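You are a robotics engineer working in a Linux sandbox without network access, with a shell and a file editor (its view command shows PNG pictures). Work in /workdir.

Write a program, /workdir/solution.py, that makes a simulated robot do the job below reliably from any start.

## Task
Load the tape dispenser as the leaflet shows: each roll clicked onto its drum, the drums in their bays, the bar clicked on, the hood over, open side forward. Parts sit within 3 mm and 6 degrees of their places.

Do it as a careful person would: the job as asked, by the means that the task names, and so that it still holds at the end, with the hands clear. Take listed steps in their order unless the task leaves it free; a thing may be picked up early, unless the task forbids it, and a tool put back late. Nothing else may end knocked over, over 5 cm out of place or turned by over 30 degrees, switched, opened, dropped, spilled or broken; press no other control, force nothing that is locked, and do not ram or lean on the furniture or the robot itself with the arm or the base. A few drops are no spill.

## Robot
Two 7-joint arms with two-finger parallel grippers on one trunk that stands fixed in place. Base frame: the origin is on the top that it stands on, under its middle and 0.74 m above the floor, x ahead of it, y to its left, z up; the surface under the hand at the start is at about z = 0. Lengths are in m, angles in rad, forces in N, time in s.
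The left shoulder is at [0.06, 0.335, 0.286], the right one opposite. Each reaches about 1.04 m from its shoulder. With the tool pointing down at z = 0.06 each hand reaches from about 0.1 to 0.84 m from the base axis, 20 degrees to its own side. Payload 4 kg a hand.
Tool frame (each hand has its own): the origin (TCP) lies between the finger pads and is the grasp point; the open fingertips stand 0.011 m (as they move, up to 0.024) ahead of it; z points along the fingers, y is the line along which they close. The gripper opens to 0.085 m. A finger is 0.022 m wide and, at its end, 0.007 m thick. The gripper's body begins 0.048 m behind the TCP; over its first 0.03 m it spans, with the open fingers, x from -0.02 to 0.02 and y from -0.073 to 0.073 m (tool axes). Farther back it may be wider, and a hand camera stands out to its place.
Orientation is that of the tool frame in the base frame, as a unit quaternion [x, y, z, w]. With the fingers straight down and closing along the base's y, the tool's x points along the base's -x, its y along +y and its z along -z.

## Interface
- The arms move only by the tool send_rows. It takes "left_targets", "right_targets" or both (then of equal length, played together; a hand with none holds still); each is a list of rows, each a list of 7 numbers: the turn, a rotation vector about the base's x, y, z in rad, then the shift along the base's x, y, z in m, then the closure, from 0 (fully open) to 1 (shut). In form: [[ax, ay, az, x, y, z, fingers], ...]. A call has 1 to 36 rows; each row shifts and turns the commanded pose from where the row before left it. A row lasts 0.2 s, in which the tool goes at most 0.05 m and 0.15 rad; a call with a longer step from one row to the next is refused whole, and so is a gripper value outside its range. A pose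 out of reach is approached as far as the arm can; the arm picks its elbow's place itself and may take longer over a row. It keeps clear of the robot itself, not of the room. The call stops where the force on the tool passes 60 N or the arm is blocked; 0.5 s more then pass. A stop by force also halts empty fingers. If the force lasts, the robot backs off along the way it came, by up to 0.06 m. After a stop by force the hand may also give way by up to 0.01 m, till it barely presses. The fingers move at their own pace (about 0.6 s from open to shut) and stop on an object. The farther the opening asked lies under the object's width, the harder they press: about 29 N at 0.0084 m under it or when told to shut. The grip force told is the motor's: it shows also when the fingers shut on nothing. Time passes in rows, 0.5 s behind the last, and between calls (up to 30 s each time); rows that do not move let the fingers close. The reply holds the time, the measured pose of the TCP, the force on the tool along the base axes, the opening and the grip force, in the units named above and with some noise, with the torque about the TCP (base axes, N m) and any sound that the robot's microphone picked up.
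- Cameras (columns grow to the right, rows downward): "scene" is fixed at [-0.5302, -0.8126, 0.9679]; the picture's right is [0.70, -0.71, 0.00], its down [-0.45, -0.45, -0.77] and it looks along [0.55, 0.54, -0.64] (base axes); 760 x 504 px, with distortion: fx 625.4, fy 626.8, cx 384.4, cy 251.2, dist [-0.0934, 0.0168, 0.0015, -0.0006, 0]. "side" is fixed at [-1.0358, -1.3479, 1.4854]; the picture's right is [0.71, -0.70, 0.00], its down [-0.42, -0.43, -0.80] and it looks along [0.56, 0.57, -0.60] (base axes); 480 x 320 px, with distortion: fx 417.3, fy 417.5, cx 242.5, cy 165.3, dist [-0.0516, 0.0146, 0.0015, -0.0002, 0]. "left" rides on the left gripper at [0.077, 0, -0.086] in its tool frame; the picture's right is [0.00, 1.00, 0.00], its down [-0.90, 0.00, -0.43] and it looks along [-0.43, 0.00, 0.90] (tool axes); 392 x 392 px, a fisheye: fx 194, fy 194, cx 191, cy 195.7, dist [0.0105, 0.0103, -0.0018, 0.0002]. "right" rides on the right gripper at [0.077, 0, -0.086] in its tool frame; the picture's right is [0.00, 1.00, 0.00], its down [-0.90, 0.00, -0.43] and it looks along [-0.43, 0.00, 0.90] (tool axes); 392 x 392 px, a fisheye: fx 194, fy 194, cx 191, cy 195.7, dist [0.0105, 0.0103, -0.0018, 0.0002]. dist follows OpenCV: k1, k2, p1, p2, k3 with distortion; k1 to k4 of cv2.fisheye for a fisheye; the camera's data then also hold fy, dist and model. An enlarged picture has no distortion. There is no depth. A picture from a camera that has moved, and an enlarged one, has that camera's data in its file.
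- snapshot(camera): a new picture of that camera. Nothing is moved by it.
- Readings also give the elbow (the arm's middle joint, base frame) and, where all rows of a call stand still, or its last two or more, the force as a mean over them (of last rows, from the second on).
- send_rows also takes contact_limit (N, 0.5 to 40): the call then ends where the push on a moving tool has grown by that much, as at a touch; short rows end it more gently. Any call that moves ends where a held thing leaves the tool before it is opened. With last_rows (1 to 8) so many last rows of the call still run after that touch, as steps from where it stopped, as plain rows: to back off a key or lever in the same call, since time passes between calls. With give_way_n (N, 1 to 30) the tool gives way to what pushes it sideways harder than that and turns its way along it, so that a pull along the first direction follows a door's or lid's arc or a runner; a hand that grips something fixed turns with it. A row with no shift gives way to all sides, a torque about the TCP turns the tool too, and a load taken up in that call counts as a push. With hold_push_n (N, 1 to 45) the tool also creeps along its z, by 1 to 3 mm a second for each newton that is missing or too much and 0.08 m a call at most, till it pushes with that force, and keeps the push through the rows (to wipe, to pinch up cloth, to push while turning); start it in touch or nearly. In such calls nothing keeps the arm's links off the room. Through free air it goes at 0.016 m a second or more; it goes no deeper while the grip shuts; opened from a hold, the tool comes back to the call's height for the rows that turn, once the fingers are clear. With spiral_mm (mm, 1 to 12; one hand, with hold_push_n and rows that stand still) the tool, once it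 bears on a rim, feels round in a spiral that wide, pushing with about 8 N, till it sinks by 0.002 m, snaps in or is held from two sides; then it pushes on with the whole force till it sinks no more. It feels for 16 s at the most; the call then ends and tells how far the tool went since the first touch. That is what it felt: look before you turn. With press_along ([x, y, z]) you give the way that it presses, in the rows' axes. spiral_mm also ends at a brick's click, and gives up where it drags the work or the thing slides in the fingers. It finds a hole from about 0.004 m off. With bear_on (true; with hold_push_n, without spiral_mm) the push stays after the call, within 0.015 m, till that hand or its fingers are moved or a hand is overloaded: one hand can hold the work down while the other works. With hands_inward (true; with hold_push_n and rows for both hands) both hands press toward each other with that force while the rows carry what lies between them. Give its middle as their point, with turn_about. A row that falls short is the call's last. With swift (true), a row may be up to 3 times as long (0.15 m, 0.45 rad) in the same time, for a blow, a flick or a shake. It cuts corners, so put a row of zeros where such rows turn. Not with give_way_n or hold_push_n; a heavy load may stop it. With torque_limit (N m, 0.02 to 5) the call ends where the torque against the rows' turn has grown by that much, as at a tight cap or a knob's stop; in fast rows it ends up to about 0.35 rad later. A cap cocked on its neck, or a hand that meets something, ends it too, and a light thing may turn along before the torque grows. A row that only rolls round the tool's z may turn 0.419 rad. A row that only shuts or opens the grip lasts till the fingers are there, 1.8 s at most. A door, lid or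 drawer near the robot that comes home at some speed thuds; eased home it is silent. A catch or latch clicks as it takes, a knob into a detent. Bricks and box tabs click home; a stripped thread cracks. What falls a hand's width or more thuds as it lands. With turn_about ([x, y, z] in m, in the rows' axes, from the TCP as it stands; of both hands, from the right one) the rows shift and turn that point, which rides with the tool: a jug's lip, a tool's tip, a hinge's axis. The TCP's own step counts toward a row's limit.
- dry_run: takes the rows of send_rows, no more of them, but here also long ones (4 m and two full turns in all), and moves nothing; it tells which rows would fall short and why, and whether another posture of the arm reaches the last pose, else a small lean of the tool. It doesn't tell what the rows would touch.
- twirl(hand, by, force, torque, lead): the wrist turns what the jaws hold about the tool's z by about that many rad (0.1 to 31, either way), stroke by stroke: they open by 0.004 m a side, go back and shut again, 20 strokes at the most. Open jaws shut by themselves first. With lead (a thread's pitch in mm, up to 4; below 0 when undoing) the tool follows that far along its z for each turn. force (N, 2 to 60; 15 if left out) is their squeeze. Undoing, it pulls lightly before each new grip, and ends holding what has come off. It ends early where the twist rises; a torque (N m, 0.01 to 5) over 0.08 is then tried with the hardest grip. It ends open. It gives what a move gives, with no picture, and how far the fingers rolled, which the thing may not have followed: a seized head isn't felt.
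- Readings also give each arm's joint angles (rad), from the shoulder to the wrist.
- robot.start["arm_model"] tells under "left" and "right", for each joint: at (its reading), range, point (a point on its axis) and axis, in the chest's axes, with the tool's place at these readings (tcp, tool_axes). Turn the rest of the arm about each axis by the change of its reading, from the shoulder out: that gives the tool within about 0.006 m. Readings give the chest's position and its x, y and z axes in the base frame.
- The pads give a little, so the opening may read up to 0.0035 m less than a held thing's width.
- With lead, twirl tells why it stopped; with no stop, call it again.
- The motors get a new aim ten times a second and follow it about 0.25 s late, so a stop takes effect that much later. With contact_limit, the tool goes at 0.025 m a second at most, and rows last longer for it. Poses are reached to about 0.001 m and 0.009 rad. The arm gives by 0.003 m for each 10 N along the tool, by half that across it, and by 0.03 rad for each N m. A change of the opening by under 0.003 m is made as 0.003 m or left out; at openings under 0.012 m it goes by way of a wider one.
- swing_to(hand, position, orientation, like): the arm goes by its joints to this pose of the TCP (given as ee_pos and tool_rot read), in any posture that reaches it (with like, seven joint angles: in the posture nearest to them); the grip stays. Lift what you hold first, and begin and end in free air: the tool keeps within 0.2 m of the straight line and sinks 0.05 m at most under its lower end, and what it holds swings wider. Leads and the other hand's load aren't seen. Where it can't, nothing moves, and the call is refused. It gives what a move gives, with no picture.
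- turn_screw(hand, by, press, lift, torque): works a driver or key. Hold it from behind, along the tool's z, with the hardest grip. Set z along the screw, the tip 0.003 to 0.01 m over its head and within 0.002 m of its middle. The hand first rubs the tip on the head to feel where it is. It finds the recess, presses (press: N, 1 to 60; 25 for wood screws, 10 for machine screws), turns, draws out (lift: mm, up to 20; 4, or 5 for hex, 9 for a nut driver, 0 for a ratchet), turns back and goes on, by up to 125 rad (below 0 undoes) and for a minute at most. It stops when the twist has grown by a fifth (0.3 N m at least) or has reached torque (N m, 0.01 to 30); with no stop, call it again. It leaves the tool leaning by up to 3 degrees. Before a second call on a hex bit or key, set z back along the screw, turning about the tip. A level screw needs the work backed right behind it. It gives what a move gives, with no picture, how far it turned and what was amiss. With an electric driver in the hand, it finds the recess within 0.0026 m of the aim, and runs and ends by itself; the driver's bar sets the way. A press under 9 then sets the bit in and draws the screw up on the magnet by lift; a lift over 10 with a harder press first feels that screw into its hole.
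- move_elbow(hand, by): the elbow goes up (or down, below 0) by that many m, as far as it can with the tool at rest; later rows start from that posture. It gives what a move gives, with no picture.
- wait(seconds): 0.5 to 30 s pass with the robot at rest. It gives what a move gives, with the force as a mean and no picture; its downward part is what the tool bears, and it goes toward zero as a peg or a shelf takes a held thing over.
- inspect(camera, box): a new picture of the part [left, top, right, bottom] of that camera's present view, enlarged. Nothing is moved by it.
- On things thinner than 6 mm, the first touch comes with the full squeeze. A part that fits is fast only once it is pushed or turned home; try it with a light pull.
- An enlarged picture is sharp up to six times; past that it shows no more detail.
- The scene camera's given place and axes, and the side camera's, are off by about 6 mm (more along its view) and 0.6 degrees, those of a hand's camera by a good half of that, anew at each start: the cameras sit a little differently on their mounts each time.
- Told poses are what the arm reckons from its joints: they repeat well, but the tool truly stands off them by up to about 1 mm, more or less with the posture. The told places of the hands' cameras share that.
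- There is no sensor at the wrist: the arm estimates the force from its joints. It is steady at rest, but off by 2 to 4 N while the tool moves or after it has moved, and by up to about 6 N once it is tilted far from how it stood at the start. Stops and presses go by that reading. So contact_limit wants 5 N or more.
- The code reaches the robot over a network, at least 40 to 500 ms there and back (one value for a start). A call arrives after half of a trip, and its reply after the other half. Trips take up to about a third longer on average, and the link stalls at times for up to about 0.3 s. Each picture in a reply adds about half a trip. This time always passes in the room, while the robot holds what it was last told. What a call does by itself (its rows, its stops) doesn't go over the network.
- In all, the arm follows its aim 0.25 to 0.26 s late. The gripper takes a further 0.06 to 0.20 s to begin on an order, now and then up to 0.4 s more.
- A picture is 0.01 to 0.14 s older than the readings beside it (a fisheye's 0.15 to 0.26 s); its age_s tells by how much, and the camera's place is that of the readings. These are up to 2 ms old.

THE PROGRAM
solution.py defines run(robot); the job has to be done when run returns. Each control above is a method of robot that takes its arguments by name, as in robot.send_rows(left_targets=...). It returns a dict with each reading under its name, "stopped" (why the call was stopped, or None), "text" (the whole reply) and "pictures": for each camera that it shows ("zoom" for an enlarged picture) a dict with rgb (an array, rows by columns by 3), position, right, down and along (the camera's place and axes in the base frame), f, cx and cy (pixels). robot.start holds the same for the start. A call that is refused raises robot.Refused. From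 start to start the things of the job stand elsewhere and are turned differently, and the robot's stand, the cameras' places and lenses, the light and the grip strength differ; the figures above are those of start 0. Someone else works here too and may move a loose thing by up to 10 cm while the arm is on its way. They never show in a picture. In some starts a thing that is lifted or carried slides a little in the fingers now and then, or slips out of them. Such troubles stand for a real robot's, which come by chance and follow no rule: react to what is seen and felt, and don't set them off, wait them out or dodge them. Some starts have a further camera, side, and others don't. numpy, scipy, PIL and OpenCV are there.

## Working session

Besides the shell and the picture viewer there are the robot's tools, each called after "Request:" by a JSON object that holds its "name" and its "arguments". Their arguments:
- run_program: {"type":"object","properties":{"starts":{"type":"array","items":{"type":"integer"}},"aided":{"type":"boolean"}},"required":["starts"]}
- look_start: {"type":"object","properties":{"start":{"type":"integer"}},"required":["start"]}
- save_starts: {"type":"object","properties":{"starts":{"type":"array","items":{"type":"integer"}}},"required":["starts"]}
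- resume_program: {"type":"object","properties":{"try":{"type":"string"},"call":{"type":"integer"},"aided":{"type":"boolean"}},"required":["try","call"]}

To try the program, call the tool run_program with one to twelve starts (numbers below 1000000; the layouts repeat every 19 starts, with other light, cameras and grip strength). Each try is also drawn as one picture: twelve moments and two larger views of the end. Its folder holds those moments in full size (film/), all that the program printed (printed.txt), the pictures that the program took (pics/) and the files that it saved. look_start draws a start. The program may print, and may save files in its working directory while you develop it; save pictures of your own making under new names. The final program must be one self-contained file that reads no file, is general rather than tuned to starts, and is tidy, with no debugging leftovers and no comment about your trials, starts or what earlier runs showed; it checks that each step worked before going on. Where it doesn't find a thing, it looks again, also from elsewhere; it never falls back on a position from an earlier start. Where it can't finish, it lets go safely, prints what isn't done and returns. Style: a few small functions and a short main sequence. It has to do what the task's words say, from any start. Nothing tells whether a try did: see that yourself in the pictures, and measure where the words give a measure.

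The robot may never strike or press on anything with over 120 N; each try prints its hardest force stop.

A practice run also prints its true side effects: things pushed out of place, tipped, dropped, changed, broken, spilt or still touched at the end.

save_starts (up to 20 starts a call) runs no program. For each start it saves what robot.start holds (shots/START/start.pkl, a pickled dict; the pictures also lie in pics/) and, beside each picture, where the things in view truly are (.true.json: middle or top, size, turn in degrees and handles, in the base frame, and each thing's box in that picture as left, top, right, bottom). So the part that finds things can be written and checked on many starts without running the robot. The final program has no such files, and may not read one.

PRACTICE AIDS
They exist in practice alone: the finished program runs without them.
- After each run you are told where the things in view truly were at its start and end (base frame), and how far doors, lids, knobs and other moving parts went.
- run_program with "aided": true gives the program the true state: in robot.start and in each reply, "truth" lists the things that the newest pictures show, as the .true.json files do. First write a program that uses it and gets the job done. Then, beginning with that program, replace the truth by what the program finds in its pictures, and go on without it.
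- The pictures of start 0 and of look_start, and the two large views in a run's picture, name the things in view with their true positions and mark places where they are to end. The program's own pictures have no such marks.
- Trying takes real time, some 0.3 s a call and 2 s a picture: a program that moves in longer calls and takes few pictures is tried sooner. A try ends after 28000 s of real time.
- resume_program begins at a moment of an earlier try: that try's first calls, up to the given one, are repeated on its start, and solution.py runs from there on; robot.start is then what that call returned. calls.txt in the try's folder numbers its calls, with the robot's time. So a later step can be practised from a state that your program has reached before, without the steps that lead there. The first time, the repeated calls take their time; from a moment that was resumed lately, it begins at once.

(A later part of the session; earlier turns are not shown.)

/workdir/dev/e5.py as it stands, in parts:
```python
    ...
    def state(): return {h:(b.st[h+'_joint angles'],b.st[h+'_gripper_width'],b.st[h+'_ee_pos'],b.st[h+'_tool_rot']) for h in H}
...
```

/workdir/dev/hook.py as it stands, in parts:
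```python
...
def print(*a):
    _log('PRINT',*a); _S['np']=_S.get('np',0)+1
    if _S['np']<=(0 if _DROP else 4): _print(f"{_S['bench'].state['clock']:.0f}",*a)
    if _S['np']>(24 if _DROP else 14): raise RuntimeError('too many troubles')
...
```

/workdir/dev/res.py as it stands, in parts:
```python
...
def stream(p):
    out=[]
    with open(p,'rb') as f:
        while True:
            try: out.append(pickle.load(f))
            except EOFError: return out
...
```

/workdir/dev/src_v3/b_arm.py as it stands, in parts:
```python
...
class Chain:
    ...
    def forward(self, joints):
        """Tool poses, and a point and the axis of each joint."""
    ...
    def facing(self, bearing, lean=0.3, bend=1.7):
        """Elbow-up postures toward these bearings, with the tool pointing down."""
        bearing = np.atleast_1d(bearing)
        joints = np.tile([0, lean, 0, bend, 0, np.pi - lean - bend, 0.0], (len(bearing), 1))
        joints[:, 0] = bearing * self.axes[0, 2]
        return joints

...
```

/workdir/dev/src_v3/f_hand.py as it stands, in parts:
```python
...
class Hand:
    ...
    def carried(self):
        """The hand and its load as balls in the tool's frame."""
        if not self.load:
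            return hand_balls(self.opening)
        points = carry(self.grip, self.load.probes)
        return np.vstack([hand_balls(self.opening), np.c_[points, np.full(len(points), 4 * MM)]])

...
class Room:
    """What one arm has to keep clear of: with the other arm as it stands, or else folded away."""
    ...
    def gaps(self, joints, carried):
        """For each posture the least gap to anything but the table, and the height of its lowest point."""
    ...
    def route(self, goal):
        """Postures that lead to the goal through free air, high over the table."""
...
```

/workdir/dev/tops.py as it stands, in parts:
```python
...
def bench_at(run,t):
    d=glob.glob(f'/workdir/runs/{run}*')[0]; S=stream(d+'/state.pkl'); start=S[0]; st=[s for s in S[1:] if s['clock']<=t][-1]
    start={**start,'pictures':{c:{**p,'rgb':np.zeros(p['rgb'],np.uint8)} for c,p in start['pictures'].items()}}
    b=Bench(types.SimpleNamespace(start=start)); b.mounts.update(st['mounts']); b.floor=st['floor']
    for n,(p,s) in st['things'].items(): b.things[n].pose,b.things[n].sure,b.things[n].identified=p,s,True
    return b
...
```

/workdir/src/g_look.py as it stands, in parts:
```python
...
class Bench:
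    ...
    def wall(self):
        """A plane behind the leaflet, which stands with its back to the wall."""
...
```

```bash
cd /workdir; awk '$1>=630' runs/068_start148/log.txt | grep -v 'width' | cut -c1-190 | head -260
```

```text
  632.3  -> sink True off [ 0.37 -0.55 -1.29] [-0.09  0.07  0.1 ] F [-0.7, -1.0, -0.6]
  632.3 locate_load 30.8 36.6
  632.3   fit#119 loaded blue drum* r1 share 0.67 d [ 0.15 -0.35 -0.07] 1.3deg err [-0.88  0.26  0.01] tilt 90.0/89 yaw -141.2/40.0 0.1s
  632.3   fit#120 loaded blue drum* r1 share 0.67 d [ 0.16 -0.34 -0.06] 1.4deg err [-0.87  0.27  0.03] tilt 90.0/89 yaw -141.3/40.0 0.1s
  632.3   fit#121 dispenser r1 share 0.57 d [0.09 0.03 0.31] 0.1deg err [-0.23  0.55  0.77] tilt 0.2/0 yaw 129.8/130.0 0.1s
  632.3   fit#122 dispenser r1 share 0.57 d [0.1  0.03 0.37] 0.1deg err [-0.22  0.55  0.84] tilt 0.3/0 yaw 129.8/130.0 0.1s
  635.5 sink off [-0.94  0.74 23.99] [-0.01 -0.32 -0.02]
  638.2  -> sink True off [ 0.06 -0.46 -0.51] [-0.32  0.18 -0.14] F [-2.7, -2.2, 0.9]
  642.4   fit#123 loaded blue drum r1 share 0.71 d [-0.1  -0.56 -0.12] 1.9deg err [-0.35  0.78  0.51] tilt 90.0/90 yaw -139.8/40.0 0.1s
  642.4   fit#124 loaded blue drum r1 share 0.72 d [-0.11 -0.61 -0.28] 3.8deg err [-0.36  0.73  0.35] tilt 90.0/90 yaw -139.8/40.0 0.1s
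  642.4   fit#125 loaded blue drum r1 share 0.72 d [-0.11 -0.61 -0.28] 4.1deg err [-0.35  0.73  0.35] tilt 90.0/90 yaw -139.8/40.0 0.1s
  642.4   fit#126 loaded blue drum r1 share 0.72 d [-0.1  -0.61 -0.27] 4.1deg err [-0.34  0.73  0.36] tilt 90.0/90 yaw -139.8/40.0 0.1s
  642.4   offsets loaded blue drum 0.6 -0.1 0.5
  642.4   offsets bar 495.2 -52.4 10.4
  642.4 pick bar
  642.4 pick hood
  645.3 travel right [ 1.39 -0.06  0.    2.03  0.01  1.16  0.52] [ 0.11 -0.07  0.27] 0deg
  649.7   fit#127 hood r1 share 0.64 d [-2.86  2.78  1.79] 2.9deg err [-2.69  2.98  1.1 ] tilt 2.5/0 yaw 49.8/49.0 0.1s
  649.7   fit#128 hood r1 share 0.81 d [-3.69  4.32  5.33] 5.0deg err [-3.53  4.53  4.63] tilt 4.6/0 yaw 49.9/49.0 0.1s
  651.8   fit#129 hood r1 share 0.63 d [ 1.68 -2.02 -1.76] 1.8deg err [-1.85  2.51  2.87] tilt 3.0/0 yaw 49.2/49.0 0.1s
  651.8   fit#130 hood r1 share 0.81 d [ 3.33 -4.48 -5.16] 5.2deg err [-0.2   0.05 -0.54] tilt 0.5/0 yaw 49.2/49.0 0.1s
  651.8 PRINT the hood isn't where it was; trying again
  651.8 find hood
  651.8 study hood [ 0.11 -0.07  0.07]
  651.8 travel left [ 0.81  0.55 -0.    1.58 -0.51  1.56 -0.03] [ 0.19 -0.02  0.25] 42deg
  660.5 judge 
  660.5   fit#131 hood l2 share 0.74 d [ 0.32  0.12 -0.08] 0.3deg err [ 0.12  0.17 -0.61] tilt 0.6/0 yaw 49.3/49.0 0.1s
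  660.5 open_side_votes 
  660.5  -> open_side_votes 0.48
  660.5 open_side_votes 
  660.5  -> open_side_votes 1.31
  660.5  -> judge 0.74 0.19
  660.5  -> study True
  660.5   offsets bar 495.2 -52.4 10.4
  660.5 pick bar
  660.5 pick hood
  663.1 travel left [ 1.45  0.25  0.    1.68  0.01  1.2  -0.74] [ 0.11 -0.07  0.27] 1deg
  667.6   fit#132 hood l1 share 0.80 d [-0.23 -0.31 -0.08] 0.7deg err [-0.11 -0.15 -0.7 ] tilt 0.5/0 yaw 49.3/49.0 0.1s
  669.6   fit#133 hood l1 share 0.74 d [ 0.02 -1.46 -0.63] 0.4deg err [-0.09 -1.6  -1.33] tilt 0.1/0 yaw 49.1/49.0 0.1s
  671.9   hold off [ 0.03  0.45 -0.47] [ 1.43  0.43 -0.02  1.9   0.01  0.81 -0.74]
  676.7 set_down left
  676.7 travel left [ 1.33  0.2   0.    1.75  0.    1.19 -0.55] [ 0.15 -0.04  0.27] 1deg
  683.1 locate_load 19.6 36.6
  683.1   fit#134 hood l1 share 0.38 d [-0.07  0.05 -1.63] 0.1deg err [ 1.22 -0.54 -2.86] tilt 0.4/1 yaw 44.9/45.0 0.1s
  683.1   fit#135 hood l1 share 0.36 d [-0.07  0.05 -1.71] 0.1deg err [ 1.22 -0.54 -2.94] tilt 0.4/1 yaw 44.9/45.0 0.1s
  683.1   fit#136 hood l1 share 0.43 d [-0.62 -1.09  0.22] 0.7deg err [ 0.68 -1.67 -1.01] tilt 1.1/1 yaw 44.9/45.0 0.1s
  683.1   fit#137 hood l1 share 0.44 d [-0.61 -1.08  0.22] 0.8deg err [ 0.68 -1.67 -1.01] tilt 1.1/1 yaw 44.9/45.0 0.1s
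  684.7 sink off [-0.68 -0.32 63.77] [0.12 0.12 0.21]
  690.5    ! send_rows stopped in row 26 (left hand): the force on the tool changed by as much as was asked; the   
  690.5  -> sink True off [-0.28 -0.52  4.47] [ 0.12  0.11 -0.41] F [2.2, -1.4, -1.5]
  694.5   fit#138 hood l1 share 0.82 d [-0.44  0.08 -1.32] 0.5deg err [ 0.05 -0.12 -0.68] tilt 0.1/0 yaw 44.7/45.0 0.1s
  694.5   offsets bar 495.2 -52.4 10.4
  694.5 pick bar
  696.5 travel left [ 1.64  0.58 -0.    1.57 -0.    0.99  2.19] [ 0.02 -0.16  0.16] 1deg
  708.4   fit#139 bar l1 share 0.98 d [ 0.84 -0.29  0.04] 0.7deg err [ 0.75 -0.25  0.24] tilt 1.2/0 yaw 140.1/140.0 0.1s
  710.4   fit#140 bar l1 share 0.97 d [-0.2   0.02  0.57] 0.1deg err [ 0.54 -0.23  0.81] tilt 1.2/0 yaw 140.0/140.0 0.1s
  713.3   hold off [-0.69  0.2  -0.05] [ 1.63  0.78 -0.    1.7  -0.02  0.65  2.21]
  715.6 PRINT the fingers missed the bar; trying again
  718.8 find bar
  718.8 study bar [ 0.02 -0.16  0.01]
  718.8 judge 
  718.8   fit#141 bar r2 share 0.08 d [13.94  1.87 -0.1 ] 29.6deg err [-35.52 -29.37   0.71] tilt 2.4/0 yaw 110.5/147.0 0.1s
  718.8   fit#142 bar r2 share 0.09 d [0.48 0.39 0.41] 0.1deg err [-35.04 -28.97   0.41] tilt 0.0/0 yaw 110.3/147.0 0.1s
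  718.8   fit#143 bar r2 share 0.03 d [ 8.95 10.73 -0.13] 4.8deg err [-26.57 -18.64  13.87] tilt 0.0/0 yaw 105.6/147.0 0.1s
  718.8   fit#144 bar r2 share 0.05 d [ 5.16  3.74 -0.24] 0.7deg err [-30.36 -25.63   1.76] tilt 90.0/0 yaw 111.2/147.0 0.1s
  718.8   fit#145 bar r2 share 0.05 d [9.48 7.29 0.31] 8.0deg err [-26.04 -22.08  16.31] tilt 90.0/0 yaw 102.4/147.0 0.1s
  718.8  -> judge 0.09 0.09
  718.8  -> study False
  718.8 travel left [ 1.09  0.66 -0.    1.25 -0.34  1.42  2.13] [ 0.2  -0.16  0.22] 22deg
  725.0 travel right [-2.74  0.29  0.    2.18  0.43  1.32  1.75] [-0.13 -0.27  0.21] 42deg
  737.1 travel left [ 0.73  0.24 -0.    2.29 -0.92  0.99  0.72] [0.11 0.01 0.21] 42deg
  743.6 travel right [-3.01 -0.09  0.11  1.71  0.14  1.88 -1.29] [-0.11 -0.29  0.4 ] 22deg
  755.5   cands [(0.396, 0.06, -0.13), (0.261, -0.21, -0.32), (0.189, -0.22, 0.05), (0.114, 0.24, -0.06)] 1.1s
  755.5 examine bar [ 0.06 -0.13  0.01]
  755.5 travel left [ 1.39  0.48  0.    1.63 -0.    1.04  1.75] [ 0.14 -0.13  0.19] 0deg
  765.6 travel right [ 1.39  0.62 -0.    1.68  0.01  1.57  0.45] [ 0.11 -0.06  0.19] 42deg
  771.4  -> follow NO WAY
  771.4 travel left [ 0.86  0.1  -0.    1.99 -0.43  1.1   1.26] [0.17 0.01 0.26] 22deg
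  785.3 travel right [-2.76  0.15  0.    2.23  0.43  1.39  1.8 ] [-0.1  -0.26  0.24] 42deg
  797.4   fit#146 bar r3 share 0.78 d [ 8.95 -5.29  0.25] 1.2deg err [-0.27 -0.16  0.25] tilt 1.2/0 yaw 147.3/147.0 0.2s
  797.4   fit#147 bar r3 share 0.79 d [0.7  1.01 0.07] 6.8deg err [-0.24 -0.2   0.26] tilt 1.5/0 yaw 147.2/147.0 0.1s
  797.4   fit#148 bar r3 share 0.79 d [0.83 0.63 0.53] 6.6deg err [-0.23 -0.2   0.25] tilt 1.4/0 yaw 147.3/147.0 0.2s
  797.4   fit#149 bar r3 share 0.79 d [ 0.7   1.65 -0.01] 12.0deg err [-0.24 -0.21  0.26] tilt 1.6/0 yaw 147.2/147.0 0.1s
  797.4   fit#150 bar r3 share 0.79 d [0.51 1.39 0.22] 9.8deg err [-0.24 -0.21  0.26] tilt 1.5/0 yaw -32.8/147.0 0.1s
  797.4   fit#151 bar r3 share 0.79 d [-0.46  1.37  0.64] 7.8deg err [-0.23 -0.21  0.26] tilt 1.5/0 yaw 147.3/147.0 0.1s
  797.4   fit#152 bar r3 share 0.79 d [0.79 1.04 0.34] 8.5deg err [-0.24 -0.2   0.26] tilt 1.5/0 yaw 147.2/147.0 0.1s
  797.4   fit#153 bar r3 share 0.79 d [ 0.03  2.07 -0.58] 11.5deg err [-0.24 -0.21  0.26] tilt 1.6/0 yaw -32.8/147.0 0.1s
  797.4   fit#154 bar r3 share 0.79 d [ 0.42  1.88 -0.09] 14.3deg err [-0.24 -0.21  0.26] tilt 1.6/0 yaw -32.8/147.0 0.1s
  797.4 study bar [ 0.07 -0.13  0.01]
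  797.4 judge 
  797.4   fit#155 bar r3 share 0.78 d [0.01 0.01 0.  ] 0.2deg err [-0.23 -0.19  0.26] tilt 1.3/0 yaw 147.3/147.0 0.1s
  797.4   fit#156 bar r3 share 0.78 d [0.05 0.06 0.29] 0.4deg err [-0.17 -0.13  0.29] tilt 0.4/0 yaw 147.3/147.0 0.1s
  797.4   fit#157 bar r3 share 0.78 d [  0.06   0.05 -13.59] 0.4deg err [-0.17 -0.14  0.41] tilt 0.4/0 yaw 147.3/147.0 0.1s
  797.4   fit#158 bar r3 share 0.52 d [-1.06 -1.73 -0.41] 0.4deg err [-1.28 -1.92  1.59] tilt 90.2/0 yaw 147.3/147.0 0.1s
  797.4   fit#159 bar r3 share 0.44 d [-2.57 -0.52 -1.37] 0.6deg err [-2.8  -0.71 14.63] tilt 90.5/0 yaw 147.2/147.0 0.1s
  797.4  -> judge 0.78 0.78
  797.4  -> study True
  797.4   offsets bar 439.4 -52.2 17.5
  797.4 pick bar
  797.4 pick hood
  803.3 travel left [1.33 0.21 0.   1.74 0.   1.2  1.81] [ 0.15 -0.04  0.27] 0deg
  806.5   fit#160 hood l1 share 0.68 d [-0.24  0.45 -0.11] 0.4deg err [-0.19  0.33 -0.79] tilt 0.2/0 yaw 44.4/45.0 0.1s
  806.5   fit#161 hood l1 share 0.69 d [-0.3   0.49 -0.1 ] 0.4deg err [-0.26  0.37 -0.78] tilt 0.3/0 yaw 44.4/45.0 0.1s
  806.5   fit#162 hood l1 share 0.64 d [-4.13  3.19  5.78] 5.7deg err [-4.08  3.07  5.1 ] tilt 5.6/0 yaw 43.9/45.0 0.1s
  808.9   fit#163 hood l1 share 0.82 d [ 0.17 -1.03  0.64] 0.9deg err [-0.03 -0.7  -0.15] tilt 0.7/0 yaw 44.5/45.0 0.1s
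  811.4   hold off [ 0.09 -0.92  0.42] [ 1.31  0.38 -0.02  1.99  0.01  0.76  1.81]
  816.2 set_down left
  816.2 travel left [-0.65  0.    0.    1.98 -0.01  1.15  2.23] [0.29 0.5  0.27] 1deg
  830.4  -> travel dq [ 0.61 -0.02  0.61  0.02  0.01 -0.   -0.  ]
  830.4 locate_load 18.7 37.2
  830.4   fit#164 hood l1 share 0.55 d [ 0.07  0.1  -5.96] 0.4deg err [-1.49 -0.82  0.49] tilt 0.4/1 yaw 134.2/135.0 0.1s
  830.4   fit#165 hood l1 share 0.55 d [ 0.15  0.   -6.65] 0.4deg err [-1.41 -0.91 -0.2 ] tilt 0.4/1 yaw 134.2/135.0 0.1s
  830.4   fit#166 hood l1 share 0.61 d [ 1.07  0.56 -7.43] 1.2deg err [-0.5  -0.36 -0.97] tilt 1.0/1 yaw 134.3/135.0 0.1s
  830.4   fit#167 hood l1 share 0.64 d [ 1.28  0.62 -7.82] 1.3deg err [-0.29 -0.3  -1.37] tilt 1.2/1 yaw 134.3/135.0 0.1s
  832.0 sink off [-0.47 -0.06 64.35] [ 0.09 -0.06  0.44]
  837.7    ! send_rows stopped in row 25 (left hand): the force on the tool changed by as much as was asked; the   
  838.9    ! send_rows stopped in row 3 (left hand): the force on the tool changed by as much as was asked; the c  
  838.9  -> sink False off [ 1.13 -0.06  7.85] [ 0.09  0.1  -0.21] F [-0.2, -0.8, -3.2]
  843.0   fit#168 hood l1 share 0.81 d [-0.46  0.6  -1.72] 0.4deg err [-0.68  0.58 -1.03] tilt 0.3/0 yaw 134.9/135.0 0.1s
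  843.0   offsets bar 439.4 -52.2 17.5
  843.0 pick bar
  845.1 travel left [ 1.54  0.51 -0.    1.69  0.    0.94 -0.97] [ 0.07 -0.13  0.16] 0deg
  845.1  -> follow NO WAY
  845.1  -> follow NO WAY
  845.1  -> follow NO WAY
  869.6   fit#169 bar l1 share 0.96 d [-0.36 -1.01  0.27] 0.2deg err [-0.53 -1.15  0.67] tilt 0.3/0 yaw 147.1/147.0 0.0s
  871.6   fit#170 bar l1 share 0.97 d [ 0.9  -1.39  0.81] 0.1deg err [ 0.37 -2.54  1.49] tilt 0.2/0 yaw 147.1/147.0 0.1s
  873.9   hold off [ 0.23 -0.35 -0.47] [ 1.53  0.74 -0.01  1.79 -0.01  0.6  -0.96]
  877.6    ! send_rows stopped in row 4 (left hand): the held thing left the tool; the commanded pose is now the   
  877.6 PRINT the bar slipped out; trying again
  879.6 find bar
  879.6 study bar [ 0.07 -0.14  0.08]
  879.6 judge 
  879.6   fit#171 bar r1 share 0.64 d [ -2.14 -19.86 -22.21] 8.0deg err [-18.19 -48.09  48.38] tilt 8.1/180 yaw 145.2/150.0 0.1s
  879.6   fit#172 bar r1 share 0.39 d [14.89 23.91  6.57] 4.5deg err [ -3.3  -24.18   6.57] tilt 0.2/180 yaw 149.7/150.0 0.0s
  879.6   fit#173 bar r1 share 0.33 d [ 6.17 16.03  3.57] 4.7deg err [-12.02 -32.06  17.57] tilt 0.1/180 yaw 149.9/150.0 0.0s
  879.6   fit#174 bar r1 share 0.33 d [12.95 22.16  6.69] 4.7deg err [ -5.25 -25.93   8.69] tilt 89.9/180 yaw 149.9/150.0 0.1s
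  879.6   fit#175 bar r1 share 0.35 d [ 6.41 12.66  4.1 ] 4.6deg err [-11.78 -35.43  20.1 ] tilt 89.9/180 yaw 149.8/150.0 0.0s
  879.6  -> judge 0.64 0.64
  879.6 travel left [ 1.32  0.27 -0.    1.72 -0.41  1.01 -1.72] [ 0.07 -0.13  0.28] 22deg
  883.7 judge 
  883.7   fit#176 bar l2 share 0.30 d [ -6.24 -16.34 -23.12] 8.1deg err [-22.29 -44.57  47.47] tilt 8.0/180 yaw 145.0/150.0 0.1s
  883.7   fit#177 bar l2 share 0.42 d [14.17 27.82  2.62] 4.7deg err [ -8.12 -16.75   2.62] tilt 0.2/180 yaw 149.7/150.0 0.1s
  883.7   fit#178 bar l2 share 0.45 d [ 14.1   27.85 -11.09] 4.6deg err [ -8.19 -16.72   2.91] tilt 0.1/180 yaw 149.6/150.0 0.1s
  883.7   fit#179 bar l2 share 0.41 d [14.89 28.99 -0.72] 4.7deg err [ -7.4  -15.58   1.28] tilt 90.1/180 yaw 149.7/150.0 0.1s
  883.7   fit#180 bar l2 share 0.40 d [ 14.68  29.07 -14.67] 4.7deg err [ -7.6  -15.5    1.33] tilt 90.0/180 yaw 149.7/150.0 0.1s
  883.7  -> judge 0.45 0.45
  883.7 travel left [ 1.12 -0.02 -0.    2.35 -1.18  0.44 -1.95] [ 0.12 -0.07  0.26] 42deg
  888.0 judge 
  888.0   fit#181 bar l3 share 0.25 d [ -4.55  -7.61 -31.27] 26.9deg err [-20.6  -35.83  39.32] tilt 17.0/180 yaw 167.8/150.0 0.1s
  888.0   fit#182 bar l3 share 0.78 d [20.78 35.39  0.24] 18.1deg err [ 0.18 -0.44  0.24] tilt 0.2/180 yaw 149.7/150.0 0.1s
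  888.0   fit#183 bar l3 share 0.33 d [16.45 20.35  0.84] 17.8deg err [ -4.15 -15.48  14.84] tilt 0.3/180 yaw 150.0/150.0 0.1s
  888.0   fit#184 bar l3 share 0.14 d [14.21 24.62 -0.99] 7.2deg err [ -6.39 -11.21   1.01] tilt 90.0/180 yaw 160.6/150.0 0.1s
  888.0   fit#185 bar l3 share 0.10 d [ 7.44 13.25 -1.77] 7.3deg err [-13.16 -22.58  14.23] tilt 90.0/180 yaw 160.6/150.0 0.1s
  888.0  -> judge 0.78 0.78
  888.0  -> study True
  888.0   offsets bar 409.3 -52.4 19.9
  888.0 pick bar
  890.6 travel left [ 1.36  0.58  0.    1.59 -0.21  1.15 -0.72] [ 0.09 -0.11  0.16] 15deg
  895.7   fit#186 bar l1 share 0.96 d [-0.25 -0.06 -0.37] 0.3deg err [-0.07 -0.5  -0.13] tilt 0.2/180 yaw 149.6/150.0 0.1s
  897.9   fit#187 bar l1 share 0.94 d [ 0.24 -1.28  0.84] 0.3deg err [ 0.17 -1.78  0.71] tilt 0.5/180 yaw 149.6/150.0 0.1s
  900.3   hold off [ 0.03 -0.43 -0.59] [ 1.33  0.8  -0.04  1.68 -0.22  0.85 -0.67]
  905.2 put bar left
  905.2 travel left [ 0.49  0.38 -0.    1.92  0.11  1.08  0.32] [0.35 0.21 0.17] 15deg
  911.7 locate_load 16.0 37.0
  911.7   fit#188 bar l1 share 0.75 d [-0.63  0.16 -0.12] 0.4deg err [-0.04 -0.13 -0.04] tilt 0.4/179 yaw 129.5/130.0 0.1s
  911.7   fit#189 dispenser l1 share 0.46 d [ 1.36 -0.79  0.33] 0.9deg err [ 1.13 -0.24  1.11] tilt 1.1/0 yaw 129.5/130.0 0.1s
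  911.7   fit#190 dispenser l1 share 0.48 d [ 1.26 -0.4   0.24] 0.9deg err [1.03 0.15 1.01] tilt 0.6/0 yaw 129.0/130.0 0.1s
  913.8 sink off [ 0.05 -0.08 63.65] [ 0.25 -0.1  -0.03]
  919.6  -> sink True off [ 0.35  0.82 -1.85] [ 0.15 -0.05 -0.02] F [-0.9, -1.3, -0.1]
  919.6 locate_load 16.0 36.8
  919.6   fit#191 bar l1 share 0.81 d [ 0.1  -0.53  0.13] 0.1deg err [-0.66 -1.18  0.84] tilt 1.1/179 yaw 129.6/130.0 0.1s
  919.6   fit#192 dispenser l1 share 0.54 d [-1.54 -0.48 -0.39] 0.8deg err [-0.41 -0.71  0.71] tilt 0.3/0 yaw 129.7/130.0 0.1s
  919.6   fit#193 dispenser l1 share 0.56 d [-1.97 -0.69 -0.73] 0.8deg err [-0.84 -0.93  0.37] tilt 0.4/0 yaw 129.8/130.0 0.1s
  921.7 sink off [-0.06  0.09 19.62] [ 0.36 -0.03  0.04]
  924.1  -> sink True off [-0.06 -0.01 -0.08] [ 0.19  0.18 -0.03] F [0.3, -2.0, 2.3]
  928.0   fit#194 bar l1 share 0.96 d [ 0.06  0.76 -0.56] 0.2deg err [-0.54 -0.27  0.41] tilt 0.2/180 yaw 129.6/130.0 0.1s
  928.0   offsets bar 0.8 -0.6 0.2
  928.0 press bar
  929.6 travel left [ 0.4   0.12 -0.    2.03  0.    0.98 -1.09] [0.35 0.21 0.22] 0deg
  936.2   fit#195 dispenser l1 share 0.55 d [-0.52 -0.36 -0.46] 0.6deg err [-0.93 -1.07  0.25] tilt 0.6/0 yaw 129.8/130.0 0.1s
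  936.2   fit#196 dispenser l1 share 0.57 d [-0.61 -0.43 -1.19] 0.6deg err [-1.02 -1.14 -0.48] tilt 0.5/0 yaw 129.8/130.0 0.1s
  937.5 sink off [-0.14  0.09 50.89] [ 0.13 -0.14 -0.03]
  942.1    ! send_rows stopped in row 20 (left hand): the force on the tool changed by as much as was asked; the   
  942.1  -> sink True off [ 0.36 -0.01  5.69] [0.01 0.19 0.  ] F [-1.8, -0.8, 0.7]
  947.8    ! send_rows stopped in row 3 (left hand): the held thing left the tool; the commanded pose is now the   
  949.0  -> press click False
  949.0 PRINT the bar didn't click, and is to be turned over; beginning the step anew
  949.0   offsets bar 1.1 0.5 179.5
  949.0 pick bar
  950.6 travel right [1.19 0.91 0.   0.76 0.23 1.59 1.06] [0.35 0.21 0.21] 15deg
  954.7  -> follow NO WAY
  954.7 PRINT no free way for the right arm; trying again
  954.7   offsets bar 1.1 0.5 179.5
  954.7 pick bar
  954.7 travel right [ 1.19  0.91  0.    0.76  0.23  1.59 -2.08] [0.35 0.21 0.21] 15deg
  954.7  -> follow NO WAY
  954.7 PRINT no free way for the right arm; trying again
  954.7   offsets bar 1.1 0.5 179.5
  954.7 pick bar
  985.9 travel left [ 0.4   0.14 -0.    2.05  0.    0.95  0.48] [0.35 0.21 0.21] 0deg
  992.8   fit#197 bar l1 share 0.98 d [-0.05 -0.34  0.54] 0.8deg err [-0.59 -0.61  0.95] tilt 178.9/180 yaw 129.5/130.0 0.1s
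  994.7   fit#198 bar l1 share 0.95 d [-0.43 -0.14 -0.12] 0.3deg err [-1.03 -0.76  0.83] tilt 178.9/180 yaw 129.7/130.0 0.0s
  997.3   hold off [-0.21  0.08  0.67] [ 0.4   0.42 -0.02  2.26  0.07  0.45  0.39]
 1002.0 hand_over left
 1002.0 travel left [ 0.26  0.39 -0.    1.61 -0.18  1.08  1.21] [0.5  0.16 0.24] 10deg
 1007.5 locate_load 16.0 36.9
 1007.5   fit#199 bar l1 share 0.88 d [-0.23 -1.16 -0.16] 0.8deg err [-0.92 -1.16  0.97] tilt 170.3/170 yaw 99.6/100.0 0.1s
 1007.5  -> follow NO WAY
 1007.5 travel right [ 1.47  0.92 -0.    2.11  1.84  1.55 -1.3 ] [0.4  0.09 0.23] 90deg
 1022.9  -> follow NO WAY
 1022.9 PRINT no free way for the right arm; trying again
 1022.9 hand_over left
 1022.9 travel left [-0.17  0.2  -0.    2.24 -1.    0.99  0.69] [0.38 0.16 0.24] 45deg
 1046.2 locate_load 16.0 36.9
 1046.2   fit#200 bar l1 share 0.70 d [-0.8  -0.43  0.01] 1.2deg err [-0.21  0.41  1.17] tilt 135.2/135 yaw -169.5/-170.0 0.0s
 1046.2   fit#201 bar l1 share 0.82 d [-6.87  4.77  6.4 ] 50.7deg err [-6.28  5.6   7.57] tilt 116.7/135 yaw -131.3/-170.0 0.0s
 1046.2 PRINT the bar is held out badly; trying again
 1046.2 hand_over left
 1046.2 travel left [-0.12  0.42 -0.    1.89 -0.96  1.04 -1.03] [0.5  0.16 0.24] 45deg
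 1055.0 locate_load 16.0 36.8
 1055.0   fit#202 bar l1 share 0.85 d [-0.11 -0.15  0.51] 1.0deg err [ 0.12  4.2  11.45] tilt 173.7/135 yaw -82.1/-80.0 0.1s
 1055.0  -> follow NO WAY
 1055.0 travel right [ 1.47  0.91 -0.    2.1   1.8   1.54  1.59] [0.4  0.08 0.23] 90deg
 1070.5  -> follow NO WAY
 1070.5 PRINT no free way for the right arm; trying again
 1070.5 hand_over left
 1070.5 travel left [ 0.52 -0.19 -0.    1.87 -0.14  1.35 -2.24] [0.27 0.16 0.36] 10deg
 1093.3 locate_load 16.0 36.9
 1093.3   fit#203 bar l1 share 0.88 d [ 0.09 -0.34  1.05] 0.6deg err [ 1.38 -2.99 12.87] tilt 138.8/170 yaw -82.9/-80.0 0.1s
 1093.3  -> follow NO WAY
 1093.3 travel right [ 0.59  0.02  0.    1.78 -0.73  1.12 -1.78] [0.29 0.05 0.4 ] 41deg
 1106.6  -> follow NO WAY
 1106.6 PRINT no free way for the right arm; trying again
 1106.6 hand_over left
 1106.6 travel left [ 0.32  0.26 -0.    1.4  -0.07  1.32 -1.19] [0.5  0.16 0.36] 10deg
 1125.1 locate_load 16.0 36.4
 1125.1   fit#204 bar l1 share 0.81 d [0.22 0.06 0.1 ] 1.3deg err [-3.79 -3.97 12.01] tilt 129.3/170 yaw -121.4/-130.0 0.1s
 1125.1  -> follow NO WAY
 1125.1 travel right [ 0.92  0.03 -0.    1.95  0.48  0.32  2.75] [0.42 0.07 0.39] 51deg
 1139.5  -> follow NO WAY
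 1139.5 PRINT no free way for the right arm; trying again
 1139.5 hand_over left
 1139.5 travel left [ 0.67 -0.13 -0.    2.23 -0.01  0.87 -1.54] [0.27 0.16 0.24] 10deg
 1157.5 locate_load 16.0 37.0
 1157.5   fit#205 bar l1 share 0.89 d [-0.39 -0.69  0.61] 1.5deg err [-4.74 -3.87 12.47] tilt 127.7/170 yaw -121.1/-130.0 0.1s
 1157.5  -> follow NO WAY
 1157.5 travel right [ 1.77  0.11 -0.    2.39  1.52  0.74  1.03] [0.19 0.07 0.26] 52deg
 1174.8  -> follow NO WAY
 1174.8 PRINT no free way for the right arm; trying again
 1174.8 hand_over left
 1174.8 travel left [ 0.89 -0.11  0.    2.09  0.34  0.41 -2.02] [ 0.38 -0.    0.36] 45deg
 1196.8 locate_load 16.0 36.7
 1196.8   fit#206 bar l1 share 0.92 d [ 0.11 -0.4   0.39] 0.8deg err [-10.25  -0.59   9.86] tilt 117.6/135 yaw -90.4/-130.0 0.1s
 1196.8  -> follow NO WAY
 1196.8 travel right [ 1.71 -0.28 -0.02  2.41  1.24  1.15  1.99] [ 0.29 -0.08  0.38] 62deg
 1211.6  -> follow NO WAY
 1211.6 PRINT no free way for the right arm; trying again
 1211.6 hand_over left
 1211.6 travel left [ 0.1  -0.03 -0.    2.02 -0.77  0.61 -2.02] [0.5  0.16 0.36] 45deg
```

View /workdir/runs/068_start148/film.png

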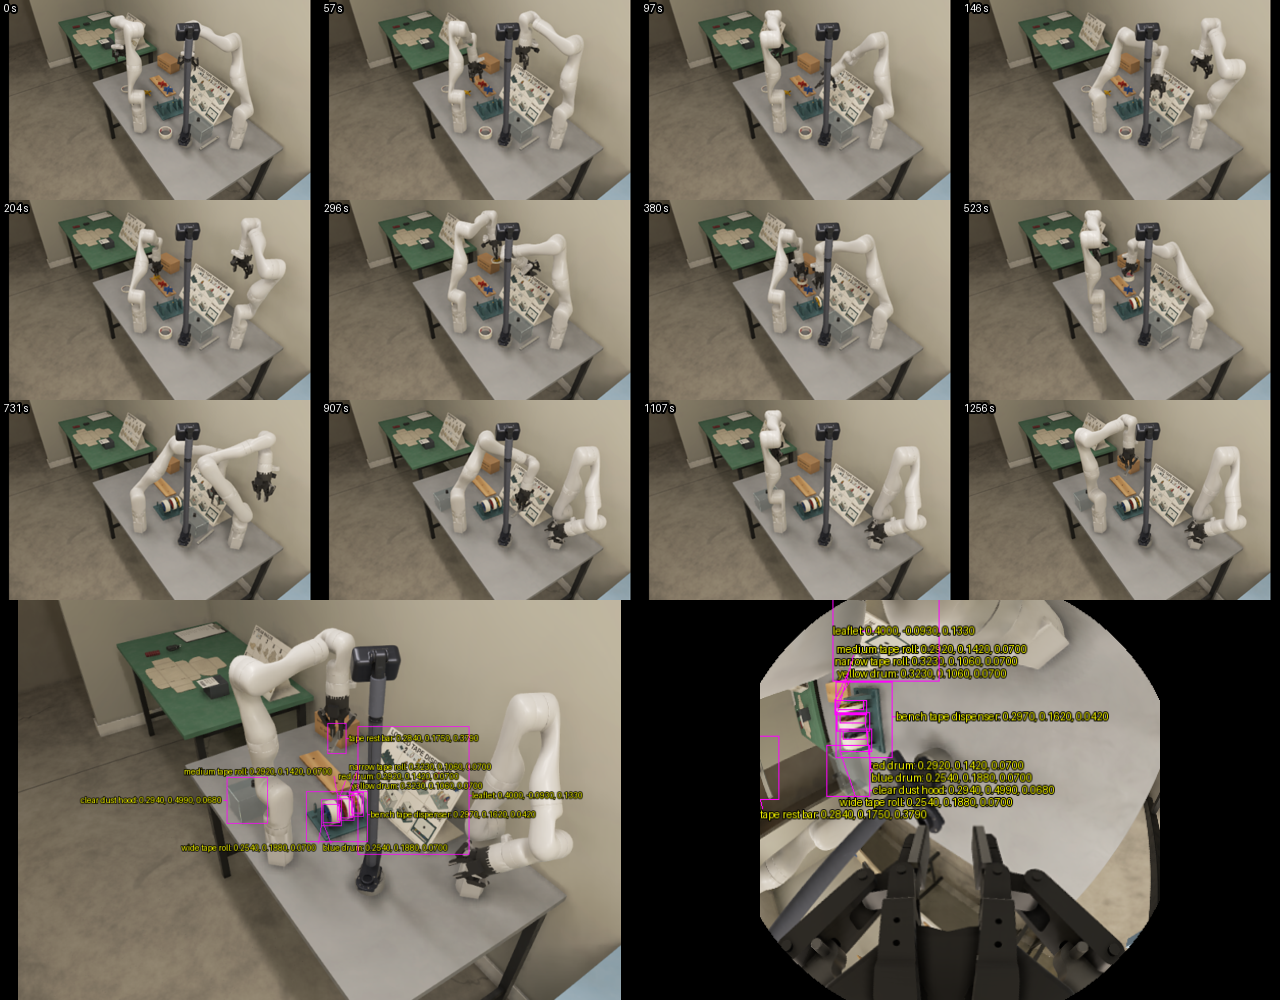

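```bash
cd /workdir; ls dev; cat dev/fitlib.py | head -60; grep -n "state.pkl" dev/*.py | head; grep -n "swing_to" runs/068_start148/calls.txt | tail -32 | cut -c1-260
```

```text
barfit.py
base0.py
body.py
built.py
cal2.py
cockfit.py
disp1.py
e1.py
e2.py
e3.py
e4.py
e5.py
e6.py
e7.py
e8.py
ed.py
errs.py
ev.sh
fallen.py
final_v1.py
final_v2.py
fitlib.py
geofit.py
grips.py
highside.py
hood3.py
hood4.py
hood5.py
hoodrun.py
hoodset.pkl
hoodset.py
hoodstat.py
hoodtest.py
hoodtest2.py
hoodtest3.py
hoodtest4.py
hoodtomo.py
hoodtomo2.py
hoodviews.pkl
hook.py
inhand.py
kin0.py
lay.py
layouts.pkl
lib.py
m1.py
m14.npy
m14b.npy
m14r.npy
m2.py
m3.py
m4.py
m5.py
meas.py
mem.py
pinch.py
q1.py
q2.py
r1.py
r2.py
r3.py
r4.py
r5.py
res.py
rollbias.py
rollstat.py
shape0.py
sim.py
simall.sh
src_v2
src_v3
t1.py
t2.py
t3.py
t4.py
tone.py
topple.py
topple2.py
topple3.py
topple4.py
topple5.py
toppled.pkl
tops.py
import pickle,glob,sys,numpy as np,cv2
exec(''.join(open(f).read() for f in sorted(glob.glob('/workdir/src/*.py'))))
np.set_printoptions(suppress=True,linewidth=200,precision=2)
def stream(p):
    if not __import__("os").path.exists(p): return []
    out=[]
    with open(p,'rb') as f:
        while True:
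            try: out.append(pickle.load(f))
            except EOFError: return out
def mkview(d,mounts):
    v=View.__new__(View); vars(v).update(d); v.rgb=cv2.imdecode(d['rgb'],1); v.cache={}; v.mounts=mounts; return v
def fits(run): return stream(glob.glob(f'/workdir/runs/{run}*')[0]+'/fits.pkl')
def stretch(rgb,s=1.5):
    im=cv2.resize(rgb[:,:,::-1],None,fx=s,fy=s,interpolation=cv2.INTER_CUBIC).astype(np.float32)
    g=cv2.GaussianBlur(im,(0,0),40); return (128+2.5*(im-g)).clip(0,255).astype(np.uint8)
dev/grips.py:8:    L=open(d+'/log.txt').read().split('\n'); S=load(d+'/state.pkl')[1:]; out=[]
dev/hook.py:18:    with open('state.pkl','ab') as f:
dev/res.py:13:if os.path.exists(d+'/state.pkl'):
dev/res.py:14:    S=stream(d+'/state.pkl'); start=S[0]; st=next((s for s in S[1:] if s['clock']>=t-0.12),S[-1])
dev/tops.py:4:    d=glob.glob(f'/workdir/runs/{run}*')[0]; S=stream(d+'/state.pkl'); start=S[0]; st=[s for s in S[1:] if s['clock']<=t][-1]
448:448 830.4 s swing_to
458:458 861.1 s swing_to
459:459 865.0 s swing_to
460:460 868.8 s swing_to
472:472 883.7 s swing_to
474:474 888.0 s swing_to
477:477 895.0 s swing_to
487:487 907.4 s swing_to
488:488 910.9 s swing_to
505:505 932.4 s swing_to
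506:506 935.2 s swing_to
517:517 954.7 s swing_to
519:519 989.0 s swing_to
520:520 992.0 s swing_to
530:530 1007.5 s swing_to
532:532 1022.9 s swing_to
533:533 1046.2 s swing_to
535:535 1051.8 s swing_to
536:536 1055.0 s swing_to
538:538 1070.5 s swing_to
539:539 1093.3 s swing_to
541:541 1106.6 s swing_to
542:542 1125.1 s swing_to
544:544 1139.5 s swing_to
545:545 1157.5 s swing_to
547:547 1174.8 s swing_to
548:548 1196.8 s swing_to
550:550 1211.6 s swing_to
551:551 1228.3 s swing_to
553:553 1234.1 s swing_to
554:554 1237.1 s swing_to
556:556 1256.2 s swing_to
```

```bash
cd /workdir; cat dev/tops.py; cat dev/res.py; ls runs/068_start148 | grep -v '^f[0-9]' ; python3 - <<'E'
import pickle
exec(open('/workdir/dev/fitlib.py').read())
S=stream('/workdir/runs/068_start148/state.pkl'); print(S[5].keys())
E
```

```text
exec(open('/workdir/dev/fitlib.py').read())
import json,types
def bench_at(run,t):
    d=glob.glob(f'/workdir/runs/{run}*')[0]; S=stream(d+'/state.pkl'); start=S[0]; st=[s for s in S[1:] if s['clock']<=t][-1]
    start={**start,'pictures':{c:{**p,'rgb':np.zeros(p['rgb'],np.uint8)} for c,p in start['pictures'].items()}}
    b=Bench(types.SimpleNamespace(start=start)); b.mounts.update(st['mounts']); b.floor=st['floor']
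    for n,(p,s) in st['things'].items(): b.things[n].pose,b.things[n].sure,b.things[n].identified=p,s,True
    return b
def wide(run,b,t,n=4):
    d=glob.glob(f'/workdir/runs/{run}*')[0]
    pc=[c for c in (l.split() for l in open(d+'/calls.txt')) if c[3] in('snapshot','inspect')]
    files=[f for f in sorted(glob.glob(d+'/pics/*.png'),key=lambda f:int(f.split('/')[-1].split('_')[0])) if not f.split('/')[-1].startswith('000')]
    out=[]
    for c,f in [(c,f) for c,f in zip(pc,files) if float(c[1])>t and 'zoom' not in f][:n]:
        p=json.load(open(f[:-4]+'.json')); p['rgb']=cv2.imread(f)[:,:,::-1].copy(); cam=f[:-4].split('_')[-1]; h=b.hands[SIDES.index(cam)]
        body=np.vstack([MAST,*[k.chain.column for k in b.hands],placed_balls(camera_pose(p)@inverse(h.eye),hand_balls(0.03))])
        out.append(View(p,cam,b.mounts,body))
    return out
def first_fit_truth(run,name,t):
    d=glob.glob(f'/workdir/runs/{run}*')[0]
    n=next(int(l.split()[1][4:]) for l in open(d+'/log.txt') if 'fit#' in l and name in l and float(l.split()[0])>t+15)
    return next(f for f in fits(run) if f['n']==n)['truth']
CASES=[('059_start111',1043.1),('059_start118',1919.5),('062_start120',224.3),('062_start120',299.8),('062_start121',246.7),('062_start123',222.7),('062_start124',242.3),('062_start125',299.5),('062_start125',363.6),('062_start126',213.6),('062_start127',259.3)]
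"""res.py RUN CLOCK BODYFILE: builds solution.py that goes on from the first call of RUN ending at or after CLOCK"""
import sys,pickle,base64,glob,os,numpy as np
run,clock,body=sys.argv[1],float(sys.argv[2]),sys.argv[3]
d=glob.glob(f'/workdir/runs/{run}*')[0]
def stream(p):
    out=[]
    with open(p,'rb') as f:
        while True:
            try: out.append(pickle.load(f))
            except EOFError: return out
calls=[l.split() for l in open(d+'/calls.txt')]
n,t=next((int(c[0]),float(c[1])) for c in calls if float(c[1])>=clock-0.051)
if os.path.exists(d+'/state.pkl'):
    S=stream(d+'/state.pkl'); start=S[0]; st=next((s for s in S[1:] if s['clock']>=t-0.12),S[-1])
    later=[s for s in S[1:] if s['clock']<t-0.12]
    for m,(p,s) in (later[-1]['things'] if later else {}).items():
        if st['things'][m][0] is None and p is not None and not 'drum' in m: st['things'][m]=(p,False)
    if later: st['hands']=[(a[0],*b[1:]) for a,b in zip(later[-1]['hands'],st['hands'])]
else:
    start=pickle.load(open('/workdir/shots/0/start.pkl','rb')); start['pictures']={c:{**p,'rgb':p['rgb'].shape} for c,p in start['pictures'].items()}
    F=stream(d+'/fits.pkl')[57]
    st=dict(things={k:(p,p is not None) for k,p in F['things'].items()},mounts=F['mounts'],floor=0.125,hands=[(0.03,None,None,0),(0.0303,None,None,0)])
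src=''.join(open(f).read() for f in sorted(glob.glob('/workdir/src/*.py')))+open('/workdir/dev/hook.py').read()
src+=f"""
import base64
_start,_st=_pk.loads(base64.b64decode({base64.b64encode(pickle.dumps((start,st)))!r}))
{open(body).read()}
def _run(robot):
    now=dict(robot.start)
    for p in _start['pictures'].values(): p['rgb']=np.zeros(p['rgb'],np.uint8)
    robot.start=_start; b=Bench(robot); b.state.update(now); b.floor=_st['floor']; b.mounts.update(_st['mounts']); _S['bench']=b
    for n,(p,s) in _st['things'].items(): b.things[n].pose,b.things[n].sure,b.things[n].identified=p,s,True
    for h,(a,l,g,w) in zip(b.hands,_st['hands']): h.asked,h.load,h.grip,h.width=a,l and b.things[l],g,w
    for h in b.hands:
        if h.load: h.grasp=min(h.load.grasps,key=lambda g:abs(g.width-h.width)+np.linalg.norm((g.tool-inverse(h.grip))[:3,3]))
    body(b)
"""
open('/workdir/solution.py','w').write(src); print(os.path.basename(d),'call',n,'at',t)
calls.txt
film
film.png
fits.pkl
log.txt
pics
printed.txt
solution.py
state.pkl
dict_keys(['clock', 'things', 'mounts', 'floor', 'hands'])
```

```bash
cd /workdir; cat > dev/stuck.py <<'E'
exec(open('/workdir/dev/tops.py').read())
import time
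def setj(b,h,j):
    j=np.array(j,float); p=h.chain.forward(j)[0][0]
    b.state[h.side+'_joint angles']=j.tolist(); b.state[h.side+'_ee_pos']=p[:3,3].tolist(); b.state[h.side+'_tool_rot']=Rotation.from_matrix(p[:3,:3]).as_quat().tolist()
b=bench_at('068_start148',954.7); L,R=b.hands
setj(b,R,[-2.76,0.15,0,2.23,0.43,1.39,1.8]); setj(b,L,L.chain.facing(-1.2,-0.35,1.65)[0])
b.state['right_gripper_width']=0.03
if __name__=='__main__':
    print(b.wall(),b.floor, R.chain.limits)
    room=Room(R); goal=np.array([1.19,0.91,0,0.76,0.23,1.59,1.06])
    print(room.gaps(np.array([R.joints,goal]),R.carried()))
    for lean,bend in ((-0.1,1.7),(-0.35,1.65),(-0.55,1.65),(-0.55,2.0),(-0.3,2.2),(0,1.0),(0,0.5),(-0.8,2.0)):
        J=R.chain.facing(np.arange(-1.5,3.01,0.25),lean,bend); g,h=room.gaps(J,R.carried()); print(lean,bend,(g*1000).round(),h[0].round(2))
    for i in range(6):
        t=time.time(); r=room.route(goal); print(None if r is None else len(r),time.time()-t)
E
python3 dev/stuck.py
```

```text
[-0.7   0.71 -0.01  0.45] 0.145 [[-3.05  3.05]
 [-2.2   2.2 ]
 [-3.05  3.05]
 [ 0.03  2.53]
 [-3.05  3.05]
 [-2.04  2.04]
 [-3.05  3.05]]
(array([0.05, 0.01]), array([0.21, 0.19]))
-0.1 1.7 [-119. -165. -192. -198. -185. -151. -100.  -39.   32.   60.   60.   60.   60.   23.  -37.   10.   60.   60.   60.] 0.31
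-0.35 1.65 [-33. -64. -81. -85. -77. -54. -21.  18.  60.  60.  60.  37.   8. -15. -30. -37. -35. -24.  -5.] 0.31
-0.55 1.65 [  41.   24.   15.   13.   18.   30.   49.   60.   60.   60.   54.    3.  -41.  -77. -101. -112. -109.  -93.  -65.] 0.3
-0.55 2.0 [  18.   -4.  -16.  -18.  -12.    3.   27.   51.   52.   53.   54.    3.  -41.  -77. -101. -112. -109.  -93.  -65.] 0.3
-0.3 2.2 [-43. -76. -94. -98. -89. -65. -30.  12.  51.  60.  60.  46.  21.   2. -11. -17. -15.  -5.  11.] 0.25
0 1.0 [-114. -160. -186. -191. -179. -146.  -96.  -36.   33.   60.   60.   60.   60.   60.   -0.   13.   41.   60.   60.] 0.32
0 0.5 [-28. -58. -75. -78. -70. -49. -16.  21.  60.  60.  60.  60.  60.  60.  60.  60.  60.  60.  60.] 0.32
-0.8 2.0 [ -15.  -15.  -15.  -15.  -15.  -15.  -15.  -15.  -15.  -15.  -15.  -33.  -95. -144. -177. -193. -190. -168. -130.] 0.29
None 12.095388889312744
None 10.44508147239685
None 10.915601253509521
None 10.4609215259552
None 13.900077104568481
None 11.728363037109375
```

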